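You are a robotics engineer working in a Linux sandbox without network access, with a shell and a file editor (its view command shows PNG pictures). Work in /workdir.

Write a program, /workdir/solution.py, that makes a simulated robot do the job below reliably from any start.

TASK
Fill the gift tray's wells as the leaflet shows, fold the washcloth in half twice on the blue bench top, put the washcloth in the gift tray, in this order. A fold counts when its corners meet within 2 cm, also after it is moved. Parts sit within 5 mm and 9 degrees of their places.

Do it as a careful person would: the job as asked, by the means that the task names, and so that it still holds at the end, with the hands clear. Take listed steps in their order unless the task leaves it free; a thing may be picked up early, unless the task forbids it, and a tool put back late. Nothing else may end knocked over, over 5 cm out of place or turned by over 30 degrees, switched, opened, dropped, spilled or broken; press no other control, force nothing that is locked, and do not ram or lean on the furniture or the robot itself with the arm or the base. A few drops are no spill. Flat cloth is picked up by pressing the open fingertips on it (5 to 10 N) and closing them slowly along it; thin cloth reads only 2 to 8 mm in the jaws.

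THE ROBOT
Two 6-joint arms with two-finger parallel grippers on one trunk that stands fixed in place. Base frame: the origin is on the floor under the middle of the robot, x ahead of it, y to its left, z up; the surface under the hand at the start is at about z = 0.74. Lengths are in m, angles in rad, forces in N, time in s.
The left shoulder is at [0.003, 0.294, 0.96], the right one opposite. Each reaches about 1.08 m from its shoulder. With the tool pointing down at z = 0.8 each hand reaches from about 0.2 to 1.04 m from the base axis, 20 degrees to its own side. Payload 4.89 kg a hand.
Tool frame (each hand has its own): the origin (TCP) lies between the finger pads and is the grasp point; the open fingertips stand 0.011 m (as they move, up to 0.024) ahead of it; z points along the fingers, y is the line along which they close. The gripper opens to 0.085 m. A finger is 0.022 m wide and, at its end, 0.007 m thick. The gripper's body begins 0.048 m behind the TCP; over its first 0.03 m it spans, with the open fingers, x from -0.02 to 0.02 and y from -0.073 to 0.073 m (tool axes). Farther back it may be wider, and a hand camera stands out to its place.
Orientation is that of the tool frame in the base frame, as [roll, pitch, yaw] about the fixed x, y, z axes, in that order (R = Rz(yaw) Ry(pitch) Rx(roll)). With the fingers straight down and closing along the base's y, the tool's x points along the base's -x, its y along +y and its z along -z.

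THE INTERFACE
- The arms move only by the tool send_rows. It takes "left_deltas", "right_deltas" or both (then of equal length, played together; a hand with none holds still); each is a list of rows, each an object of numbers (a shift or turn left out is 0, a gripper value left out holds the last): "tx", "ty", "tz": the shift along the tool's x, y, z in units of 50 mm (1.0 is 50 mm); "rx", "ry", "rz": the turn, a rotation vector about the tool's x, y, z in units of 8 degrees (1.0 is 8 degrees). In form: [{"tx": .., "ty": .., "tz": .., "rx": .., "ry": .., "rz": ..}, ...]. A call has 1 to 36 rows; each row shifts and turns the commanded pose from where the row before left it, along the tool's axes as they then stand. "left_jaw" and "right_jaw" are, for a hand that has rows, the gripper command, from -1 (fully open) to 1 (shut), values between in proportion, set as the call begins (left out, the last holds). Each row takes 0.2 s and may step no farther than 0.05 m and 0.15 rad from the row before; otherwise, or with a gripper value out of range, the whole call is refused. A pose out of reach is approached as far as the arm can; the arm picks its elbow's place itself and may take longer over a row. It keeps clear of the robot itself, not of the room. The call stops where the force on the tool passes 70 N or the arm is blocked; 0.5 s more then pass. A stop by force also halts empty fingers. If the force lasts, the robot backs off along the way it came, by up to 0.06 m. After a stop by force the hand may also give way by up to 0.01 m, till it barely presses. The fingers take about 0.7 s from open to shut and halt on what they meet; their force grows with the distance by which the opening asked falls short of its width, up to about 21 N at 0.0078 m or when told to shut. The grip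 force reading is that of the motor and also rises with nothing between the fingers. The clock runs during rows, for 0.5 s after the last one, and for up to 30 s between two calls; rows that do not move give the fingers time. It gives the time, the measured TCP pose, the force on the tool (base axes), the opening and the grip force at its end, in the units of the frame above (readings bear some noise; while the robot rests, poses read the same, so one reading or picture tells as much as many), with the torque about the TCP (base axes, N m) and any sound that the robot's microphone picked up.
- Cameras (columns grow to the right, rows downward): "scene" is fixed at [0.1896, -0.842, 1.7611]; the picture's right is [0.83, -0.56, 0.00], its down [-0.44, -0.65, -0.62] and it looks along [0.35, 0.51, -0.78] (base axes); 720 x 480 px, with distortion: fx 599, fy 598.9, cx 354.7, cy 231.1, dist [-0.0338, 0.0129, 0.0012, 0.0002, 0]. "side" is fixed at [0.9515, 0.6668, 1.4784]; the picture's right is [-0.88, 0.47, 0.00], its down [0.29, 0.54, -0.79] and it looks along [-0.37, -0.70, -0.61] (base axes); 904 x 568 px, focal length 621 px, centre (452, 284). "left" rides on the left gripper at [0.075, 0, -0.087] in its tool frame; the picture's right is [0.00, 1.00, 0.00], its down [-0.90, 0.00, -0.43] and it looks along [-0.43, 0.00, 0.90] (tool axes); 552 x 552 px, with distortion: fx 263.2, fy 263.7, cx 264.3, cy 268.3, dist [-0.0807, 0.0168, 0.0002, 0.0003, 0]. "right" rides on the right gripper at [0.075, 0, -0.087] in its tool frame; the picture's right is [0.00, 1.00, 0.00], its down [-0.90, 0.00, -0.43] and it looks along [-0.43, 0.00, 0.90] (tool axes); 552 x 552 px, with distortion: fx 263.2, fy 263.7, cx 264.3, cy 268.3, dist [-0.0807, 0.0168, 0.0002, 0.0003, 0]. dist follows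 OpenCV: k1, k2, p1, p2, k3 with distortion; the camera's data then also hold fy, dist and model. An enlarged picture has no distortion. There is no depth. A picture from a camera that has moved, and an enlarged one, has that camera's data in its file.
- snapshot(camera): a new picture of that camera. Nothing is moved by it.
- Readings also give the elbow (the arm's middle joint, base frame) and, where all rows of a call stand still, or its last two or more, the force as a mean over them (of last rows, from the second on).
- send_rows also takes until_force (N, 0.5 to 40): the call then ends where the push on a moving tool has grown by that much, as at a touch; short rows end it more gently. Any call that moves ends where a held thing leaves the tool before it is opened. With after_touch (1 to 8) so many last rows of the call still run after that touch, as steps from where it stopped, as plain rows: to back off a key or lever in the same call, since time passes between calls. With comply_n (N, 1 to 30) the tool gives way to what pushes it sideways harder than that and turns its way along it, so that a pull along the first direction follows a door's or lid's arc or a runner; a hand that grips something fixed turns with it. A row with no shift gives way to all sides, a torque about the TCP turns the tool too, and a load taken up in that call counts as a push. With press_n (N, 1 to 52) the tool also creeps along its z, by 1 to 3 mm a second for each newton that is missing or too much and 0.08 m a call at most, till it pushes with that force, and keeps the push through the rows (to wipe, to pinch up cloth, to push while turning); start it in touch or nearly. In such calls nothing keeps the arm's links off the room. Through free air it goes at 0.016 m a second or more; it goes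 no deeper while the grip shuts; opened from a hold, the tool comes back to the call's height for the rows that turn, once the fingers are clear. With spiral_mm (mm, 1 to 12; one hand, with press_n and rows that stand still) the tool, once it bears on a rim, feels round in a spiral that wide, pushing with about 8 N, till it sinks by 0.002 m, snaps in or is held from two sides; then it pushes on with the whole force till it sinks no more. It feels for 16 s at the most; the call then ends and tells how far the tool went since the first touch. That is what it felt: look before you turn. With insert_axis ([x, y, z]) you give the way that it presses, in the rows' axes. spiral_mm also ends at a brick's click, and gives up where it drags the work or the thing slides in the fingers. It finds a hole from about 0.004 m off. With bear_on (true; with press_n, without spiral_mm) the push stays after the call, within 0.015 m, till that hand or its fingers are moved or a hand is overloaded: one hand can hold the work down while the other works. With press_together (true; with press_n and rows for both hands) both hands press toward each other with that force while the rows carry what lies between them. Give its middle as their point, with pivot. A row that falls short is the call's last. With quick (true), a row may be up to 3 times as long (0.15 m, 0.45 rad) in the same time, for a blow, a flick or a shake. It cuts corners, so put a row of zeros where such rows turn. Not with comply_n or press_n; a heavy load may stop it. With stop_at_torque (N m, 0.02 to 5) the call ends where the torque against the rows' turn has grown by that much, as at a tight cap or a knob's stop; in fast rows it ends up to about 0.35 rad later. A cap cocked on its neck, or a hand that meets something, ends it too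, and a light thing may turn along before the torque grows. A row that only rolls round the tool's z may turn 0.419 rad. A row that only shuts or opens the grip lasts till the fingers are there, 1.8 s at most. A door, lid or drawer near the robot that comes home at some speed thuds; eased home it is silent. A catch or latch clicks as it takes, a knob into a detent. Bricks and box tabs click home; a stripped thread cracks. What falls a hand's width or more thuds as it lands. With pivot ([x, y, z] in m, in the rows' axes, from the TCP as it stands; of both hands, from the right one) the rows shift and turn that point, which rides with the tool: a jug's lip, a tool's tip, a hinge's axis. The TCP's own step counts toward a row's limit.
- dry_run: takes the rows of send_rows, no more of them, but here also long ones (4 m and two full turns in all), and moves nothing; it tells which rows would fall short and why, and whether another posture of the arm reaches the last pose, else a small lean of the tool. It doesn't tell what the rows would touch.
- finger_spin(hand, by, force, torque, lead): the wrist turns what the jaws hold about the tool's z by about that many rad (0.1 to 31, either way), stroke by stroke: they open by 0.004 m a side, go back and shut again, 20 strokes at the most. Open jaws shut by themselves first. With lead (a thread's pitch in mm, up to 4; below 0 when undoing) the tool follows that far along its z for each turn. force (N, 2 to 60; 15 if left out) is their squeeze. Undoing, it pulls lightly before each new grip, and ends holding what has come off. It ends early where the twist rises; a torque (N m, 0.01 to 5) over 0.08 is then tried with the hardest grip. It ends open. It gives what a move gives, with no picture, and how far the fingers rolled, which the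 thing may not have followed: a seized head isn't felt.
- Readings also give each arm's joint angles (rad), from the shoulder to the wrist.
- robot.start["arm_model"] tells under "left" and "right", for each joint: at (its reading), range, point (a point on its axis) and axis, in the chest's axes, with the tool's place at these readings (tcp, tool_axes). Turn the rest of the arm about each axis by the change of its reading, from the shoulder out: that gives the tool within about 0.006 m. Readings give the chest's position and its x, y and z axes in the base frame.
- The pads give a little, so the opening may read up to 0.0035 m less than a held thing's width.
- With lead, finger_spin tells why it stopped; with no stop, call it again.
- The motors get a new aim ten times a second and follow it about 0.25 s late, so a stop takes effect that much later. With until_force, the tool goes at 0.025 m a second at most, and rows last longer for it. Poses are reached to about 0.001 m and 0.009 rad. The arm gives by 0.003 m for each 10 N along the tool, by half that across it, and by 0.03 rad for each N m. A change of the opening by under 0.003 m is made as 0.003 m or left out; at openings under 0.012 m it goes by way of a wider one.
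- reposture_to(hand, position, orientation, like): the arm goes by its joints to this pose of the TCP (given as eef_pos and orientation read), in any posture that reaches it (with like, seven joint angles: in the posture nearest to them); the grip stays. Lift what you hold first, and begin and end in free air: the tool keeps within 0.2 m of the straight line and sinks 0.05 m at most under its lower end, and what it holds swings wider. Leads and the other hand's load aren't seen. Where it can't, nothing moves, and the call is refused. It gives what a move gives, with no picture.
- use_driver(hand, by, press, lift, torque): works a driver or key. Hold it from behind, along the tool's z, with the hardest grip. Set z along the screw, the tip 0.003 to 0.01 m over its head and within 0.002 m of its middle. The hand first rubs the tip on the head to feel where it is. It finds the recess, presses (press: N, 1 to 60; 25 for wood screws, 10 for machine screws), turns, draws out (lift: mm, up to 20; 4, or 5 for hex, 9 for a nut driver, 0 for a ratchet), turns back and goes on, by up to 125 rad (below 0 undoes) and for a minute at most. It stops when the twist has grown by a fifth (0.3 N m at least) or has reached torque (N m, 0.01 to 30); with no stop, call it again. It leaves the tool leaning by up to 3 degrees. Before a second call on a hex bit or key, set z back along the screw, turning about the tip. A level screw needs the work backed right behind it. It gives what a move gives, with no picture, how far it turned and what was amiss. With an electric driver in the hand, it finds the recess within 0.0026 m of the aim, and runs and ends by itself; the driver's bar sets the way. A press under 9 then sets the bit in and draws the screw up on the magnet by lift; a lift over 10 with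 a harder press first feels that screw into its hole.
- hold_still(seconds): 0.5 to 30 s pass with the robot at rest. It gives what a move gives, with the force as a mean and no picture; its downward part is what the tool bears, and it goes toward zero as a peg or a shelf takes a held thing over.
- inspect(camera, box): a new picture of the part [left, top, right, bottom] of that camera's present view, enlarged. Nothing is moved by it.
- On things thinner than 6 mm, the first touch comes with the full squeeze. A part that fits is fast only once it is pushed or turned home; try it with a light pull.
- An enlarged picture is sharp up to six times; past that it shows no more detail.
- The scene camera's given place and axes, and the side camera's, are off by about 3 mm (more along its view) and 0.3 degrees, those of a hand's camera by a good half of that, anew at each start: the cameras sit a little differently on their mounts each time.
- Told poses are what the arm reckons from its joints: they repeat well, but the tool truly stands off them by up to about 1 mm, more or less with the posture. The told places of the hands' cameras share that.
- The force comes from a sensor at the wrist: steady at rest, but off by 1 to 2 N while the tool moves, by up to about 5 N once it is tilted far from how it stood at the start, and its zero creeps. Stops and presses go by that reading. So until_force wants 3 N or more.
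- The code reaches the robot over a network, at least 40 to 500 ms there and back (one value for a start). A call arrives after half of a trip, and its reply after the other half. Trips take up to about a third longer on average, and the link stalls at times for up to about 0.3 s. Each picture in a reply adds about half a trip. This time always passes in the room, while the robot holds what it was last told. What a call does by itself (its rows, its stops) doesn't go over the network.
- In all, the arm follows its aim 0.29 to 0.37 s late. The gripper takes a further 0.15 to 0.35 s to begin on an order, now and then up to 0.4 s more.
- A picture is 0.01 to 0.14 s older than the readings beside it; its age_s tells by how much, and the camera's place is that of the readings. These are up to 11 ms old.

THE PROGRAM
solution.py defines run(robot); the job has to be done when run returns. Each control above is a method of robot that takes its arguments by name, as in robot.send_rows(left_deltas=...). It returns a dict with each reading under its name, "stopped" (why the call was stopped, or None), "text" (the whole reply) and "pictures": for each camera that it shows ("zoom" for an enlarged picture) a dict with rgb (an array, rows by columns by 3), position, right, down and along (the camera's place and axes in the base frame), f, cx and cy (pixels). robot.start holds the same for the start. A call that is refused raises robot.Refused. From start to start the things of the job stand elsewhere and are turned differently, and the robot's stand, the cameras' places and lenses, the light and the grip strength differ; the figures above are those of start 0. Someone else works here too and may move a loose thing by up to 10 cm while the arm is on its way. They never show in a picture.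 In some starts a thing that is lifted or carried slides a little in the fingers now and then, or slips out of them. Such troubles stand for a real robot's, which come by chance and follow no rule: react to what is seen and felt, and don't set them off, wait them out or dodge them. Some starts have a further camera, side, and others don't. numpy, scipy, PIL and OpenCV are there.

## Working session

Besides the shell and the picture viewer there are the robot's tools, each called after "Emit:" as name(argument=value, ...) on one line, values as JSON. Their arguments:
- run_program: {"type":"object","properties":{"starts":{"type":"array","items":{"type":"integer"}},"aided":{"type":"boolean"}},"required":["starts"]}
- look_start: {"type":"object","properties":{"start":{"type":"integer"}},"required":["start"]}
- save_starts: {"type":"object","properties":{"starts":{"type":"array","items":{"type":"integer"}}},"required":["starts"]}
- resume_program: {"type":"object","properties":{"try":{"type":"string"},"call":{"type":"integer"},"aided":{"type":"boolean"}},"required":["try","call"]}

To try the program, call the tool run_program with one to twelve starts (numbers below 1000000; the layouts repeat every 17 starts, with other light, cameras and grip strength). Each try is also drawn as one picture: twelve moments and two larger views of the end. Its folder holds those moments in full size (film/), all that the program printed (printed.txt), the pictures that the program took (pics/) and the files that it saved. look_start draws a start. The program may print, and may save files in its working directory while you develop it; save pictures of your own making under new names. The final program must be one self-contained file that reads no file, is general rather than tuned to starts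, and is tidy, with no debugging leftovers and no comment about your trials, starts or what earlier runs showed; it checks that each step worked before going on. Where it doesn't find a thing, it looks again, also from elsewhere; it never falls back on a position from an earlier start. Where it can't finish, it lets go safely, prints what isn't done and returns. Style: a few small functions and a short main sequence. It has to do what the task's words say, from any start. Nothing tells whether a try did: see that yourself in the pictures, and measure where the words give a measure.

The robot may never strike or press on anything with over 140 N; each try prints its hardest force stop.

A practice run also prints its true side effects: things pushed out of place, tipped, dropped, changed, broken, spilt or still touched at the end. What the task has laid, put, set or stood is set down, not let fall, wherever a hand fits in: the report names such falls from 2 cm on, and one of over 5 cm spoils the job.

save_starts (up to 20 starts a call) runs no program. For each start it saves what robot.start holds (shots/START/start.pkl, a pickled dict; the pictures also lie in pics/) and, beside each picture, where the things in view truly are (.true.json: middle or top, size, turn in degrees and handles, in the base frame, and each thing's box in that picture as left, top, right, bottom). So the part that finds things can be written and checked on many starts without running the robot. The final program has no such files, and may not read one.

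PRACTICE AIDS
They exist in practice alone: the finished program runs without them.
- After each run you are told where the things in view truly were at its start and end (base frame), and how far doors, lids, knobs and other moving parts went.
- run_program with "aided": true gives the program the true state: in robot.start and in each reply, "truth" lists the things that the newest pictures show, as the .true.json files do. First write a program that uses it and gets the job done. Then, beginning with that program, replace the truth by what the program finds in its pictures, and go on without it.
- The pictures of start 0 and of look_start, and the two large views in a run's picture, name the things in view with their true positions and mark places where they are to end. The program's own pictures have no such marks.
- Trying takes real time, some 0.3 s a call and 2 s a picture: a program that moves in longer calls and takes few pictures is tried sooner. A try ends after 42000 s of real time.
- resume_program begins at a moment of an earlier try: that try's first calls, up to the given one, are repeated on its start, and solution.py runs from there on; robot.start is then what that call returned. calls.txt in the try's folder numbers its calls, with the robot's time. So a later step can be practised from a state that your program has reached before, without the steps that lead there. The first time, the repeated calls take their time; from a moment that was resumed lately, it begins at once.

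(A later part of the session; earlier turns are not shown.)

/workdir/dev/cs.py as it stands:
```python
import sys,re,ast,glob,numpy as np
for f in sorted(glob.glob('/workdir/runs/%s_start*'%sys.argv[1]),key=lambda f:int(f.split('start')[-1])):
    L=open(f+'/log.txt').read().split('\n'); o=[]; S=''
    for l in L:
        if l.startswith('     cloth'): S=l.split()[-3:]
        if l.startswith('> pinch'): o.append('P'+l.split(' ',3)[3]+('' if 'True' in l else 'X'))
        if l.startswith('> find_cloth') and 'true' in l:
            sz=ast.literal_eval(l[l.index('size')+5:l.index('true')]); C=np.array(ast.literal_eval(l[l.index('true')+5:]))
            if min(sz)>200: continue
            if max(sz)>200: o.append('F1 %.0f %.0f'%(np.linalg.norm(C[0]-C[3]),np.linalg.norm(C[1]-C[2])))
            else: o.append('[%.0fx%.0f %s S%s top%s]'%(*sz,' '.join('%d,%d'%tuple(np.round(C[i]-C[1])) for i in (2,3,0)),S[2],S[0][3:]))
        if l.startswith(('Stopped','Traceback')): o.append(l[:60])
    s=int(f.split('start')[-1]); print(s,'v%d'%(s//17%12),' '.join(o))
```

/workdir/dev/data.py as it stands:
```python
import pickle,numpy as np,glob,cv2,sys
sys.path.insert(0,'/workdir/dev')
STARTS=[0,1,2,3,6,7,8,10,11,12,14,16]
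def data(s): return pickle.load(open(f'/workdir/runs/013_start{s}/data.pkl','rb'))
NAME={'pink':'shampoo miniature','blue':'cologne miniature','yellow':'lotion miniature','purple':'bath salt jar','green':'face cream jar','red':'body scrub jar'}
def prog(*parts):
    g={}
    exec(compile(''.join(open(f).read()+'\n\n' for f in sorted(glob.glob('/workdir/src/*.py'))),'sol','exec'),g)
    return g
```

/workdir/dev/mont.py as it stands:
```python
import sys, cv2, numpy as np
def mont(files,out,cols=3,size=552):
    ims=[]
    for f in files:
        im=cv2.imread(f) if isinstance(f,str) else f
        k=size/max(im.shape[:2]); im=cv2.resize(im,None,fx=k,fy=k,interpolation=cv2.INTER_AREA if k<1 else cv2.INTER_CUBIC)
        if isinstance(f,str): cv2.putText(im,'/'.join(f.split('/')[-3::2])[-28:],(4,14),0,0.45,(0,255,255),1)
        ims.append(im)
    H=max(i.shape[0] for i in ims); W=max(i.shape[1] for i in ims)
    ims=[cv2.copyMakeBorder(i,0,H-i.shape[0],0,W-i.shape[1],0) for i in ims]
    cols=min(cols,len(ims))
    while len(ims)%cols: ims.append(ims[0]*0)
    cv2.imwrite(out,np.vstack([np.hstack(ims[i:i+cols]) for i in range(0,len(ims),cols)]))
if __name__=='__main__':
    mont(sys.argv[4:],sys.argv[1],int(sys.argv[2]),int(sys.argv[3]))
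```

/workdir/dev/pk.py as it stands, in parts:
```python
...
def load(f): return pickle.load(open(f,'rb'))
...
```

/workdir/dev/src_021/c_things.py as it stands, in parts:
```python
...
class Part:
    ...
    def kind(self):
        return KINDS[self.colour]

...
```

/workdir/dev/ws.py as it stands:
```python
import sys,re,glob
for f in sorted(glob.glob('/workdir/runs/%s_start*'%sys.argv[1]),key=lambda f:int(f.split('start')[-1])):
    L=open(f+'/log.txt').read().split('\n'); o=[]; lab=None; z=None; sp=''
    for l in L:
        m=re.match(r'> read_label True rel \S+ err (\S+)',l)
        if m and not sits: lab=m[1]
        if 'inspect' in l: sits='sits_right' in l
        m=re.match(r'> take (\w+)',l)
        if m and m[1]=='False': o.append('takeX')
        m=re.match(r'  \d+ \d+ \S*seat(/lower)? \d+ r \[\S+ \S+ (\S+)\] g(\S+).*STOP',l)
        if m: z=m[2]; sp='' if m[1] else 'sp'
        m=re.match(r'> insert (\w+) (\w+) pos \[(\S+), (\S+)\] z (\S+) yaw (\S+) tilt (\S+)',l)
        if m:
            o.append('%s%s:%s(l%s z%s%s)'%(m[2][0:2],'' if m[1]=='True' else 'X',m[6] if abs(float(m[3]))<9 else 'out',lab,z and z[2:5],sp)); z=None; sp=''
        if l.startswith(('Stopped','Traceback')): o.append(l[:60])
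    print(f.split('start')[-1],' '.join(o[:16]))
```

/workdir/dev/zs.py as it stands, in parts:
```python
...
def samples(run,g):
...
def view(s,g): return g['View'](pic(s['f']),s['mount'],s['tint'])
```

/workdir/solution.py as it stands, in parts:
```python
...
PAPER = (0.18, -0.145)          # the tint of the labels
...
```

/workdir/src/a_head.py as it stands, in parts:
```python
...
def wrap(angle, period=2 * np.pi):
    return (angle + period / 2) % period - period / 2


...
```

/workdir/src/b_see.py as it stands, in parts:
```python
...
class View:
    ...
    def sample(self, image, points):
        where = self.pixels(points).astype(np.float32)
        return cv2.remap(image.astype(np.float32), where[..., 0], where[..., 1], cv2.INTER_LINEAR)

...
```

```bash
cd /workdir && python3 dev/cs.py 025; python3 dev/ct.py 025; python3 dev/ws.py 025
```

```text
2007 v10 P[4.4, 6.4] F1 14 9 P[11.2] [136x137 3,-7 -1,-4 6,4 S11 top7] P[20.4] [142x132 1,-9 -2,-9 5,-1 S11 top85]
2009 v10 P[4.2, 4.2] F1 9 6 P[8.4] [136x139 2,-6 -1,-3 -1,11 S17 top68] P[18.2] [128x143 -2,-1 -3,4 11,4 S14 top84]
2010 v10 P[4.1, 4.1] F1 14 9 P[9.3] [134x136 2,-6 -1,-6 3,7 S14 top69] P[19.1] [140x140 0,0 -2,-1 2,13 S14 top74]
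2013 v10 P[4.0, 4.0] F1 9 8 P[8.9] [136x138 3,-6 -1,-3 0,10 S16 top69] P[18.8] [141x131 1,-2 -4,-4 -2,11 S15 top8]
2014 v10 P[4.0, 4.3] F1 7 7 P[10.0] [136x137 2,-4 -2,-3 -1,8 S12 top67] P[19.6] [128x142 -1,-1 0,-3 -14,-1 S14 top82]
2015 v10 P[4.5, 4.5] F1 13 9 P[11.2] [136x139 2,-6 -3,-5 2,5 S11 top69] P[19.5] [143x142 0,0 2,-2 -11,6 S15 top75]
2016 v10 Stopped: the pink part doesn't go into its well. Not done: f
2017 v10 P[4.4, 4.8] F1 14 6 P[10.0] [136x135 2,-4 -4,1 -1,10 S15 top7] P[19.6] [141x132 1,-4 -1,-4 2,8 S13 top87]
2018 v10 P[4.4, 6.0] F1 13 9 P[11.6] [136x138 2,-8 -1,-5 4,3 S11 top69] P[21.6] [143x142 4,2 2,1 -11,5 S15 top75]
2019 v10 P[4.0, 4.0] F1 9 4 P[8.4] [135x141 -1,-3 2,-18 5,-2 S18 top73] P[19.2] [117x140 -26,11 -44,14 -39,9 S46 top] Stopped: the washcloth's folds have shifted. Not done: put i
2021 v10 P[4.4, 4.0] F1 13 8 P[8.4] [136x140 2,-6 -2,-5 0,10 S16 top68] P[18.8] [144x140 -3,-1 -2,-3 -14,2 S15 top73]
2022 v10 P[4.0, 4.0] F1 9 8 P[8.5] [136x139 3,-5 -1,-3 0,11 S16 top69] P[19.2] [143x129 -1,2 -2,0 1,12 S13 top82]
2019 v10 [19.2] | g85 0,-2 2,-18 4,-2 t73 S18 | g18 -6,-2 4,-16 0,-6 t04 S17 | g85 -2,-27 1,-46 4,-40 t S46 ["the washcloth's folds have shif"]
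2007 v10 [20.4] | g85 2,-6 0,-3 5,3 t7 S11 | g19 2,-4 -1,-2 9,-2 t05 S11 | g85 1,-8 -1,-9 5,-1 t85 S11 
2021 v10 [18.8] | g85 1,-5 -2,-4 0,10 t68 S16 | g17 0,0 -1,-1 12,-8 t03 S16 | g85 -1,2 -3,1 2,14 t73 S15 
2014 v10 [19.6] | g85 1,-4 -2,-2 0,8 t67 S12 | g18 1,-1 3,-4 16,-4 t08 S17 | g85 0,0 -2,0 -1,14 t82 S14 
2013 v10 [18.8] | g85 2,-6 -1,-2 0,9 t69 S16 | g18 3,-3 1,-8 10,-5 t06 S12 | g85 1,-1 -4,-4 -2,10 t8 S15 
2010 v10 [19.1] | g85 2,-5 0,-6 2,7 t69 S14 | g16 0,-2 0,-5 8,-2 t03 S10 | g85 0,0 -2,0 1,12 t74 S14 
2018 v10 [21.6] | g85 2,-7 -1,-4 3,3 t69 S11 | g19 1,-3 0,-2 10,-2 t02 S11 | g85 1,-3 0,-2 4,11 t75 S15 
2022 v10 [19.2] | g85 2,-5 -1,-2 0,10 t69 S16 | g16 0,0 -2,0 9,-5 t04 S12 | g85 0,2 -1,0 0,12 t82 S13 
2009 v10 [18.2] | g85 1,-6 -1,-2 0,11 t68 S17 | g16 1,-5 -1,-5 2,-1 t04 S6 | g85 0,-2 -3,-3 -3,10 t84 S14 
2015 v10 [19.5] | g85 1,-6 -3,-5 2,4 t69 S11 | g18 -1,-1 -1,-4 8,-1 t02 S11 | g85 0,0 -1,-1 5,11 t75 S15 
2017 v10 [19.6] | g85 1,-4 -3,1 -1,10 t7 S15 | g17 2,-6 -1,-4 12,-8 t06 S15 | g85 0,-3 -1,-4 0,8 t87 S13 
2016 v10  
2007 pi:-1(l-0.9 z805) bl:-1(l-0.1 z800) ye:1(l0.3 z8) pu:1(l-0.7 z793) gr:0(l-1.1 z794) takeX re:-2(l0.6 z794)
2009 piX:out(lNone zNone) piX:out(lNone zNone) piX:out(lNone zNone) piX:out(lNone zNone) piX:out(lNone zNone) piX:out(lNone zNone) piX:out(l1.4 z822) piX:out(l1.4 zNone) piX:out(l1.4 zNone) takeX piX:out(l1.4 zNone) pi:-2(l0.8 z799) bl:2(l0.1 z800) ye:-3(l1.5 z800) pu:-2(l0.9 z794) gr:-2(l1.9 z794)
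2010 pi:-1(l0.4 z802) blX:out(l1.1 zNone) bl:-3(l1.1 z799) yeX:out(l-1.1 zNone) ye:-1(l1.6 z799) pu:-1(l1.3 z800) grX:out(l-1.6 z806) gr:2(l1.1 z794) re:1(l1.4 z794)
2013 takeX piX:out(l-0.2 zNone) pi:0(l1.0 z799) bl:1(l-0.0 z799) ye:1(l2.1 z800) pu:2(l0.5 z794) grX:out(l0.1 zNone) gr:-4(l1.1 z793) re:-3(l1.4 z811)
2014 pi:2(l1.0 z800) bl:4(l-0.4 z800) ye:-3(l0.4 z800) pu:1(l0.7 z794) takeX grX:out(l1.5 zNone) takeX gr:0(l0.8 z794) re:2(l0.3 z814)
2015 pi:2(l-0.9 z800) bl:1(l-0.3 z799) ye:-1(l-1.5 z8sp) takeX puX:out(l2.3 zNone) pu:0(l-0.3 z794) gr:2(l-1.3 z794) re:2(l-1.3 z794)
2016 piX:34(l0.9 z800) piX:out(l0.9 zNone) piX:out(l0.9 zNone) piX:out(l0.9 zNone) piX:out(l0.9 zNone) piX:out(l0.9 zNone) piX:out(l0.9 zNone) piX:out(l0.9 zNone) piX:out(l0.9 zNone) piX:out(l0.9 zNone) piX:out(l0.9 zNone) piX:out(l0.9 zNone) piX:out(l0.9 zNone) piX:out(l0.9 zNone) piX:out(l0.9 zNone) piX:out(l0.9 zNone)
2017 pi:2(l1.7 z800) bl:0(l-0.6 z800) ye:0(l0.7 z800) takeX puX:out(l-0.2 zNone) pu:4(l1.6 z793) gr:-2(l0.7 z794) re:3(l1.4 z794)
2018 pi:3(l-1.8 z800) bl:2(l-0.9 z799) ye:2(l-1.7 z799) pu:0(l-1.2 z794) gr:3(l-1.0 z794) re:2(l-1.4 z812)
2019 pi:1(l-1.3 z800) takeX bl:-2(l-0.5 z800) yeX:out(l0.3 zNone) takeX yeX:out(l-0.9 zNone) ye:0(l-2.0 z800) pu:1(l-1.2 z796) gr:2(l-1.9 z794) re:1(l-1.3 z795sp) Stopped: the washcloth's folds have shifted. Not done: put i
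2021 pi:-1(l-0.8 z800) bl:-1(l-1.3 z799) ye:3(l-1.4 z799) takeX puX:out(l-0.9 zNone) pu:1(l-0.6 z794) gr:-1(l-1.1 z794) re:-2(l-1.6 z794)
2022 pi:1(l0.7 z800) bl:2(l0.5 z800) ye:1(l1.1 z799) pu:-1(l1.7 z794) gr:-1(l1.3 z794) re:-1(l1.3 z793)
```

```bash
cd /workdir && grep '^>' runs/025_start2016/log.txt | cut -c1-200 | sed -n 1,40p; tail -3 runs/025_start2016/log.txt | cut -c1-200; grep Stopped runs/025*/log.txt
```

```text
> survey tray [586.8, -382.7] 352.1 parts {'pink': [877.0, 330.0], 'blue': [729.0, 352.0], 'yellow': [520.0, 381.0], 'purple': [816.0, 419.0], 'green': [684.0, 490.0], 'red': [676.0, 244.0]}
> fit_wells [587.3, -379.7] 352.1 mis 0.03 [0.0, -0.6, 1.2, 1.9, -4.0, -0.1] err [0.3, 0.3]
> read_top_view [-1, 0, 1, -1, 0, 1]
> survey tray [588.4, -380.5] 352.2 parts {'pink': [877.0, 330.0], 'blue': [729.0, 352.0], 'yellow': [520.0, 381.0], 'purple': [816.0, 419.0], 'green': [684.0, 490.0], 'red': [676.0, 244.0]}
> plan_carry ('left', [0.877, 0.33, 0.795, 0.175, 0.0, 0.0], [0.59, 0.18, 0.795, -0.175, 0.0, 0.0])
> look_closely pink [876.2, 331.3] z0.740  err [-0.8, -2.7] tilt 0
> plan_carry ('left', [0.876, 0.331, 0.795, 0.175, 0.0, 0.0], [0.59, 0.18, 0.795, -0.175, 0.0, 0.0])
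> grasp True
> take True left pink [0.876, 0.331, 0.795, 0.175, 0.0, 0.0]
> survey tray [588.3, -380.6] 352.2 parts {'pink': [594.0, 177.0], 'blue': [729.0, 352.0], 'yellow': [520.0, 381.0], 'purple': [816.0, 420.0], 'green': [684.0, 490.0], 'red': [676.0, 244.0]}
> look_closely pink [591.6, 181.0] z0.740  err [0.6, 1.0] tilt 0
> read_label True rel -43 err -33.0
> plan_carry ('right', [0.592, 0.181, 0.795, 5.585, 0.0, -0.0], [0.546, -0.252, 0.8, 0.615, 0.0, 0.0])
> grasp True
> take True right pink [0.592, 0.181, 0.795, 5.585, 0.0, -0.0]
> fit_wells [587.3, -378.5] 352.2 mis 0.20 [] err [0.3, 1.5]
> look_closely pink [545.3, -249.6] z0.745  err [0.3, 0.4] tilt 0
> read_label False rel 112 err 1.2
> look_closely pink [545.1, -249.5] z0.745  err [0.1, 0.5] tilt 0
> read_label True rel 77 err 0.9
> straighten False
> insert False pink pos [-0.3, 1.4] z 0.745 yaw 34 tilt 0
> survey tray [588.8, -380.3] 352.1 parts {'pink': [547.0, -248.0, 0.745], 'blue': [729.0, 352.0], 'yellow': [520.0, 382.0], 'purple': [816.0, 420.0], 'green': [684.0, 490.0], 'red': [676.0, 244.0]}
> plan_carry ('left', [0.547, -0.248, 0.8, 5.236, 0.0, -0.0], [0.59, 0.18, 0.795, -0.349, 0.0, 0.0])
> look_closely pink [542.4, -251.0] z0.745  err [-2.6, -1.0] tilt 0
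> plan_carry ('right', [0.542, -0.251, 0.8, 0.175, 0.0, 0.0], [0.59, 0.18, 0.795, 0.524, 0.0, 0.0])
> grasp True
> take True right pink [0.542, -0.251, 0.8, 0.175, 0.0, 0.0]
> survey tray [588.6, -380.5] 352.2 parts {'pink': [595.0, 178.0], 'blue': [729.0, 352.0], 'yellow': [520.0, 382.0], 'purple': [815.0, 420.0], 'green': [684.0, 490.0], 'red': [675.0, 244.0]}
> look_closely pink [593.6, 182.4] z0.740  err [0.6, 1.4] tilt 0
> read_label False rel 86 err 1.8
> look_closely pink [593.3, 182.2] z0.740  err [0.3, 1.2] tilt 0
> read_label False rel -180 err 104.8
> look_closely pink [593.3, 181.9] z0.740  err [0.3, 0.9] tilt 0
> read_label False rel -180 err 2.1
> look_closely pink [593.2, 182.2] z0.740  err [0.2, 1.2] tilt 0
> read_label False rel -180 err 105.2
> plan_carry ('left', [0.593, 0.182, 0.795, 6.109, 0.0, -0.0], [0.59, 0.18, 0.795, -0.177, 0.0, 0.0])
> look_closely pink [592.6, 178.8] z0.740  err [-0.4, -2.2] tilt 0
> plan_carry ('right', [0.593, 0.179, 0.795, 0.698, 0.0, 0.0], [0.59, 0.18, 0.795, 0.698, 0.0, 0.0])
Stopped: the pink part doesn't go into its well. Not done: fill the wells, fold the washcloth twice, put it in the tray.
  940 2137 stand_back 7 l [0.5203, 0.5608, 1.1003] g48.4 F[-1, -1, -2] r [0.5904, 0.179, 1.1005] g40.0 F[0, 0, 1] 
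  941 2141 stand_back 17 l [0.5197, 0.56, 1.1496] g48.4 F[-1, -1, -2] r [0.5213, -0.5608, 1.1464] g40.0 F[0, 0, 1] 
runs/025_start2016/log.txt:Stopped: the pink part doesn't go into its well. Not done: fill the wells, fold the washcloth twice, put it in the tray.
runs/025_start2019/log.txt:Stopped: the washcloth's folds have shifted. Not done: put it in the tray.
```

```bash
cd /workdir && ls runs/025_start2016/pics | grep zoom | grep png | head -30 | tr '\n' ' '; grep '^>' runs/025_start2009/log.txt | grep read_label | head -24 | cut -c14- | tr '\n' ';'; python3 dev/mont.py /tmp/m.png 6 270 $(ls runs/025_start2016/pics/*zoom*.png | sed -n '2,13p') $(ls runs/025_start2009/pics/*zoom*.png | sed -n '2,13p')
```

```text
013_zoom.png 020_zoom.png 043_zoom.png 052_zoom.png 064_zoom.png 066_zoom.png 073_zoom.png 095_zoom.png 097_zoom.png 100_zoom.png 102_zoom.png 105_zoom.png 126_zoom.png 128_zoom.png 130_zoom.png 132_zoom.png 135_zoom.png 154_zoom.png 160_zoom.png 162_zoom.png 164_zoom.png 167_zoom.png 169_zoom.png 188_zoom.png 190_zoom.png 192_zoom.png 194_zoom.png 197_zoom.png 215_zoom.png 218_zoom.png False rel -180 err 49.1;False rel -180 err -53.5;False rel -180 err 50.2;False rel -180 err -52.3;False rel -180 err 48.3;False rel -180 err -54.2;False rel -180 err 49.2;False rel -180 err -52.9;False rel 180 err 46.9;False rel -180 err -55.1;False rel -180 err 47.9;False rel -180 err -54.6;False rel -180 err 47.1;False rel -180 err -55.1;False rel -180 err 47.9;False rel -180 err -54.9;False rel -180 err 47.5;False rel -180 err -54.9;False rel -180 err 48.4;False rel -180 err -54.3;False rel -180 err 46.7;False rel -180 err -55.6;False rel -180 err 47.5;False rel -180 err -55.3;
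```

View /tmp/m.png

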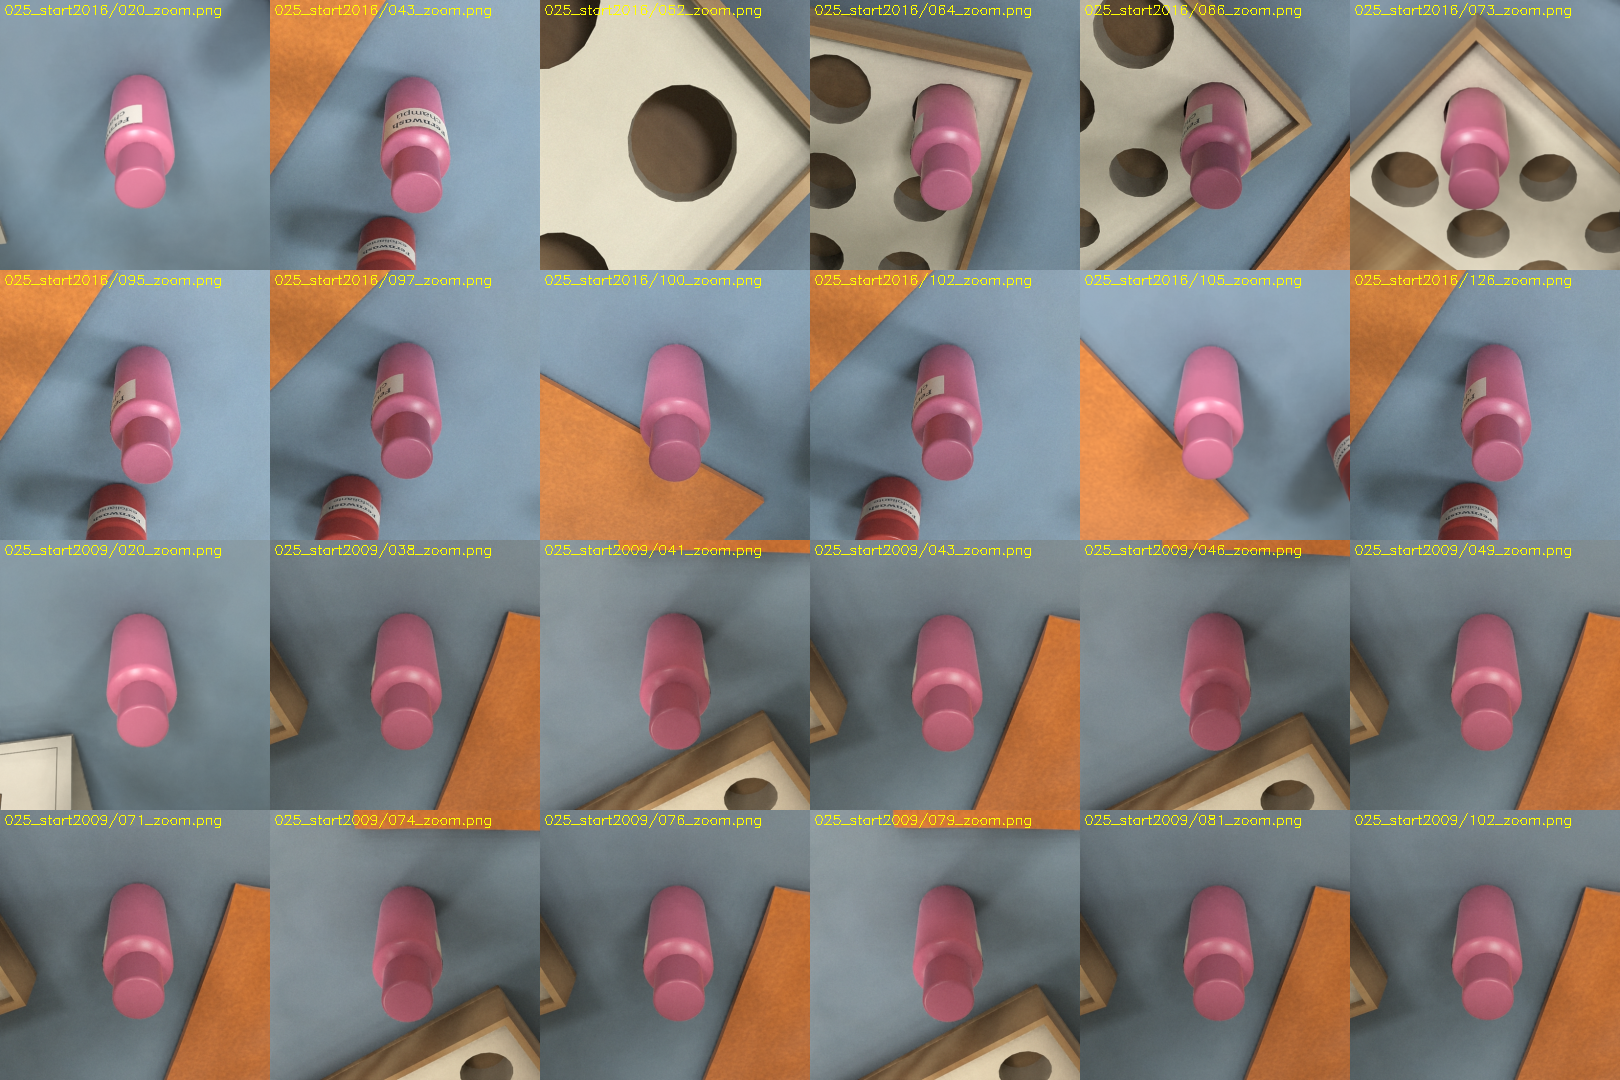

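```bash
cd /workdir && cat dev/zs.py; cat dev/t21.py
```

```text
"""zoom samples with truth from a hooked aided run"""
import re,ast,glob,numpy as np,sys
sys.path.insert(0,'/workdir/dev')
from data import *; from pj import pic
def samples(run,g):
    out=[]
    for d in sorted(glob.glob('/workdir/runs/%s_start*'%run)):
        L=open(d+'/log.txt').read().split('\n'); Z=sorted(glob.glob(d+'/pics/*_zoom.png'),key=lambda f:int(f.split('/')[-1].split('_')[0]))
        first={h:sorted(glob.glob(d+'/pics/*_%s.png'%h),key=lambda f:int(f.split('/')[-1].split('_')[0]))[1] for h in ('left','right')}
        tint={h:g['bench_tint'](g['View'](pic(f),np.zeros(6))) for h,f in first.items()}
        mount=None; k=-1; hand='right'; tray=None
        for i,l in enumerate(L):
            if l.startswith('> fit_wells'):
                m=re.match(r'> fit_wells (\[.*?\]) (\S+) mis \S+ (\[.*?\])(?: err (\[.*\]))?',l)
                if mount is None: mount=np.array(ast.literal_eval(m[3]))/1e3
                tray=g['Tray'](np.array(ast.literal_eval(m[1]))/1e3,np.radians(float(m[2])))
            m=re.match(r'  \d+ \d+ \S*look_closely \d+ l (\[.*?\]).* r (\[.*?\])',l)
            if m: hand='left' if ast.literal_eval(m[1])[2]<1.0 else 'right'
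            if re.match(r'  \d+ inspect',l):
                k+=1
                if k>=len(Z): break
                if l.endswith('look_closely'):
                    m=re.match(r'> look_closely (\w+) (\[.*?\]) z(\S+) (LYING \S+)? err (\[.*?\]) tilt (\d+)',L[i+1])
                    if not m: continue
                    s=dict(f=Z[k],hand=hand,kind='bench',colour=m[1],xy=(np.array(ast.literal_eval(m[2]))-ast.literal_eval(m[5]))/1e3,z=float(m[3]),lying=int(m[6])>45,yaw=None)
                    s['mount']=mount if hand=='right' else np.zeros(6); s['tint']=tint[hand]
                    r=re.match(r'> read_label \w+ rel (\S+) err (\S+)',L[i+2])
                    if r:
                        v=g['View'](pic(Z[k]),s['mount']); s['yaw']=g['angle_of'](v.place[:2]-s['xy'])+np.radians(float(r[1])-float(r[2]))
                    out.append(s)
                if l.endswith('sits_right'):
                    r=next((re.match(r'> insert \w+ (\w+) pos (\[.*?\]) z (\S+) yaw (\S+)',x) for x in L[i:i+5] if x.startswith('> insert')),None)
                    if not r: continue
                    goal=tray.seated(r[1],g['WELLS'][list(g['KINDS']).index(r[1])])
                    out.append(dict(f=Z[k],hand='right',kind='well',colour=r[1],xy=goal.xy,z=0.745,lying=False,yaw=goal.yaw+np.radians(float(r[4])),goal=goal,mount=mount,tint=tint['right']))
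    return out
def view(s,g): return g['View'](pic(s['f']),s['mount'],s['tint'])
from zs import *
import pickle,collections
from multiprocessing import Pool
g=prog(); S=pickle.load(open('/tmp/S.pkl','rb'))
exec(open(sys.argv[1]).read(),g) if len(sys.argv)>1 else None
def one(s):
    v=view(s,g); lv=[0.74,0.745,0.767] if s['z']==0.745 else [s['z']]
    P=g['find_part']([v],s['colour'],lambda xy:lv)
    if P is None: return None
    lab=g['read_label'](v,P) if s['yaw'] is not None and not P.lying else None
    return P.xy-s['xy'],P.z==s['z'],P.lying==s['lying'],lab and (np.degrees(g['wrap'](lab[0]-s['yaw'])),lab[1],np.degrees(g['wrap'](s['yaw']-g['angle_of'](v.place[:2]-P.xy))))
with Pool(8) as p: R=p.map(one,S)
G=collections.defaultdict(list)
for s,r in zip(S,R): G[s['kind'],s['colour'],s['hand']].append((s,r))
for k in sorted(G):
    rs=[r for s,r in G[k] if r]; e=[np.linalg.norm(r[0])*1e3 for r in rs]; L=[r[3] for r in rs if r[3]]; sure=[abs(l[0]) for l in L if l[1]]
    print(k,len(G[k]),'none',len(G[k])-len(rs),'z',sum(not r[1] for r in rs),'ly',sum(not r[2] for r in rs),'err %.1f %.1f'%(np.median(e),max(e)) if e else '','sure %d/%d should %d max %.1f'%(len(sure),len(L),sum(47<abs(l[2])<105 for l in L),max(sure+[0])))
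for s,r in zip(S,R):
    if not r or not r[1] or not r[2] or r[3] and (r[3][1] and abs(r[3][0])>5 or not r[3][1] and 47<abs(r[3][2])<105):
        if '2022' not in s['f'] and '2015' not in s['f']: print(s['f'][-24:],s['kind'],s['colour'],r and (np.round(r[0]*1e3,1),r[1:3],r[3] and np.round(r[3],1)))
```

```bash
cd /workdir && cat > dev/t31.py <<'E'
from zs import *
import pickle,os
from multiprocessing import Pool
g=prog()
def prep(s):
    v=view(s,g); lv=[0.745] if s['z']==0.745 else [s['z']]
    P=g['find_part']([v],s['colour'],lambda xy:lv)
    if P is None or P.lying: return None
    facing=g['angle_of'](v.place[:2]-P.xy); A=np.radians(np.arange(-70,71)); T={}
    for z in np.arange(0.016,0.064,0.001):
        r=np.interp(z,[q[1] for q in P.kind.rings],[q[0] for q in P.kind.rings])
        ring=np.column_stack([P.xy+r*g['toward'](facing+A).T,np.full(len(A),P.z+z)])[None]
        T[round(z*1e3)]=np.dstack([v.sample(v.tint,ring),v.sample(v.rgb,ring)])[0]
    return dict(f=s['f'],colour=s['colour'],z=P.z,rel=g['wrap'](s['yaw']-facing),T=T)
if __name__=='__main__':
    S=[s for r in sys.argv[1:] for s in samples(r,g) if s['yaw'] is not None and not s['lying']]
    with Pool(8) as p: R=[r for r in p.map(prep,S) if r]
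    pickle.dump(R,open('/workdir/dev/L.pkl','wb')); print(len(S),len(R))
E
cd dev; cat data.py | head -20; time python3 t31.py 021 025
```

```text
import pickle,numpy as np,glob,cv2,sys
sys.path.insert(0,'/workdir/dev')
STARTS=[0,1,2,3,6,7,8,10,11,12,14,16]
def data(s): return pickle.load(open(f'/workdir/runs/013_start{s}/data.pkl','rb'))
NAME={'pink':'shampoo miniature','blue':'cologne miniature','yellow':'lotion miniature','purple':'bath salt jar','green':'face cream jar','red':'body scrub jar'}
def prog(*parts):
    g={}
    exec(compile(''.join(open(f).read()+'\n\n' for f in sorted(glob.glob('/workdir/src/*.py'))),'sol','exec'),g)
    return gTraceback (most recent call last):
  File "/workdir/dev/t31.py", line 17, in <module>
    with Pool(8) as p: R=[r for r in p.map(prep,S) if r]
                                     ~~~~~^^^^^^^^
    return self._map_async(func, iterable, mapstar, chunksize).get()
           ~~~~~~~~~~~~~~~~~~~~~~~~~~~~~~~~~~~~~~~~~~~~~~~~~~~~~~~^^
    raise self._value
    put(task)
    ~~~^^^^^^
    self._send_bytes(_ForkingPickler.dumps(obj))
                     ~~~~~~~~~~~~~~~~~~~~~^^^^^
    cls(buf, protocol).dump(obj)
    ~~~~~~~~~~~~~~~~~~~~~~~^^^^^
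_pickle.PicklingError: Can't pickle <class 'Part'>: attribute lookup Part on builtins failed

real	1m11.623s
user	2m4.643s
sys	0m3.045s
```

```bash
cd /workdir/dev && sed -i "s/    with Pool(8) as p: R=\[r for r in p.map(prep,S)/    [s.pop('goal',0) for s in S]\n    with Pool(8) as p: R=[r for r in p.map(prep,S)/" t31.py && time python3 t31.py 021 025 && cat > t32.py <<'E'
import pickle,numpy as np,cv2,collections
R=pickle.load(open('/workdir/dev/L.pkl','rb')); PAPER=np.array((0.18,-0.145)); wrap=lambda a,p=2*np.pi:(a+p/2)%p-p/2
# vertical extent of the label
for bottle in (1,0):
    acc=[]
    for r in R:
        if (r['colour'] in('pink','blue','yellow'))==bottle and abs(r['rel'])<0.6 and r['z']==0.74:
            acc.append([(np.linalg.norm(r['T'][z][50:90,:2]-PAPER,axis=1)<0.2).mean() for z in range(16,64)])
    print(bottle,len(acc),{z:round(float(v),1) for z,v in zip(range(16,64),np.mean(acc,0))})
E
python3 t32.py
```

```text
806 806
1 37 {16: 0.0, 17: 0.0, 18: 0.0, 19: 0.0, 20: 0.0, 21: 0.0, 22: 0.0, 23: 0.0, 24: 0.0, 25: 0.0, 26: 0.0, 27: 0.0, 28: 0.0, 29: 0.0, 30: 0.0, 31: 0.0, 32: 0.0, 33: 0.0, 34: 0.0, 35: 0.0, 36: 0.0, 37: 0.0, 38: 0.0, 39: 0.0, 40: 0.0, 41: 0.0, 42: 0.0, 43: 1.0, 44: 1.0, 45: 1.0, 46: 1.0, 47: 1.0, 48: 1.0, 49: 1.0, 50: 1.0, 51: 1.0, 52: 1.0, 53: 1.0, 54: 1.0, 55: 1.0, 56: 1.0, 57: 1.0, 58: 1.0, 59: 1.0, 60: 1.0, 61: 0.6, 62: 0.0, 63: 0.0}
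0 23 {16: 0.0, 17: 0.0, 18: 0.0, 19: 0.0, 20: 0.2, 21: 1.0, 22: 1.0, 23: 1.0, 24: 1.0, 25: 1.0, 26: 1.0, 27: 1.0, 28: 1.0, 29: 1.0, 30: 1.0, 31: 1.0, 32: 0.7, 33: 0.0, 34: 0.0, 35: 0.0, 36: 0.0, 37: 0.0, 38: 0.0, 39: 0.0, 40: 0.0, 41: 0.0, 42: 0.0, 43: 0.0, 44: 0.0, 45: 0.0, 46: 0.0, 47: 0.0, 48: 0.0, 49: 0.0, 50: 0.0, 51: 0.0, 52: 0.0, 53: 0.0, 54: 0.0, 55: 0.0, 56: 0.0, 57: 0.0, 58: 0.0, 59: 0.0, 60: 0.0, 61: 0.0, 62: 0.0, 63: 0.0}
real	1m42.079s
user	3m5.777s
sys	0m3.113s
```

```bash
cd /workdir/dev && cat > t32.py <<'E'
import pickle,numpy as np,cv2,collections
R=pickle.load(open('/workdir/dev/L.pkl','rb')); PAPER=np.array((0.18,-0.145)); wrap=lambda a,p=2*np.pi:(a+p/2)%p-p/2
N=np.linalg.norm
def read(r,mode,zb,zj,lim=56,k=1):
    B=r['colour'] in('pink','blue','yellow'); z=51 if B else 26; sl=slice(70-lim,71+lim)
    t=np.array([r['T'][z+d][sl,:2] for d in(-2,0,2)]); b=r['T'][zb if B else zj][sl,:2]
    if mode=='old': pale=N(t-PAPER,axis=2)<0.13
    if mode=='loc': pale=N(t-PAPER,axis=2)<k*N(t-b,axis=2)
    if mode=='med': pale=N(t-PAPER,axis=2)<k*N(t-np.median(b,0),axis=2)
    pale=pale.mean(0); angles=np.radians(np.arange(-lim,lim+1)); ch=np.radians(np.arange(-180,180))
    e=abs((abs(wrap(angles-ch[:,None]))<1.23)-pale).mean(1); c=ch[e<e.min()+.003]; best=np.arctan2(np.sin(c).sum(),np.cos(c).sum())
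    return best,0.75<abs(best)<1.9 and e.min()<.1,e.min()
for args in [('old',36,36),('loc',36,36),('loc',39,36),('loc',32,38),('med',36,36),('loc',36,36,56,.8),('loc',36,36,56,1.3),('loc',36,45),('loc',36,36,52)]:
    X=[(r,*read(r,*args)) for r in R]
    err=np.array([np.degrees(wrap(b-r['rel'])) for r,b,s,e in X]); sure=np.array([x[2] for x in X]); rel=np.array([abs(np.degrees(r['rel'])) for r in R])
    miss=(rel>48)&(rel<104)&~sure; bad=sure&(abs(err)>5)
    print(args,'sure',sure.sum(),'rms %.2f max %.1f'%(np.sqrt((err[sure]**2).mean()),abs(err[sure]).max()),'bad',bad.sum(),'miss',miss.sum(),'bias %.2f'%np.mean((err*np.sign([r['rel'] for r in R]))[sure]),'maxe %.2f'%max(x[3] for x in X),collections.Counter((R[i]['colour'],R[i]['f'].split('/')[3][-4:]) for i in np.where(miss|bad)[0]).most_common(4))
E
python3 t32.py
```

```text
('old', 36, 36) sure 418 rms 1.99 max 33.4 bad 1 miss 92 bias 0.66 maxe 0.31 [(('pink', '2016'), 88), (('red', '2008'), 1), (('green', '2009'), 1), (('green', '2011'), 1)]
('loc', 36, 36) sure 509 rms 1.04 max 4.0 bad 0 miss 3 bias 0.01 maxe 0.13 [(('red', '2008'), 1), (('green', '2020'), 1), (('red', '2010'), 1)]
('loc', 39, 36) sure 509 rms 1.04 max 4.0 bad 0 miss 3 bias 0.01 maxe 0.13 [(('red', '2008'), 1), (('green', '2020'), 1), (('red', '2010'), 1)]
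('loc', 32, 38) sure 504 rms 1.05 max 4.0 bad 0 miss 9 bias 0.01 maxe 0.26 [(('purple', '2010'), 2), (('red', '2008'), 1), (('green', '2009'), 1), (('purple', '2011'), 1)]
('med', 36, 36) sure 505 rms 12.91 max 137.8 bad 5 miss 13 bias 1.33 maxe 0.24 [(('purple', '2010'), 2), (('green', '2019'), 2), (('red', '2019'), 2), (('purple', '2006'), 1)]
('loc', 36, 36, 56, 0.8) sure 509 rms 1.06 max 4.0 bad 0 miss 3 bias 0.16 maxe 0.15 [(('red', '2008'), 1), (('green', '2009'), 1), (('green', '2020'), 1)]
('loc', 36, 36, 56, 1.3) sure 507 rms 5.72 max 126.6 bad 1 miss 7 bias 0.11 maxe 0.26 [(('purple', '2013'), 2), (('purple', '2010'), 2), (('red', '2008'), 1), (('purple', '2011'), 1)]
('loc', 36, 45) sure 508 rms 1.04 max 4.0 bad 0 miss 4 bias 0.05 maxe 0.20 [(('red', '2008'), 1), (('green', '2009'), 1), (('green', '2011'), 1), (('green', '2020'), 1)]
('loc', 36, 36, 52) sure 511 rms 1.05 max 3.5 bad 0 miss 1 bias 0.00 maxe 0.13 [(('red', '2010'), 1)]
```

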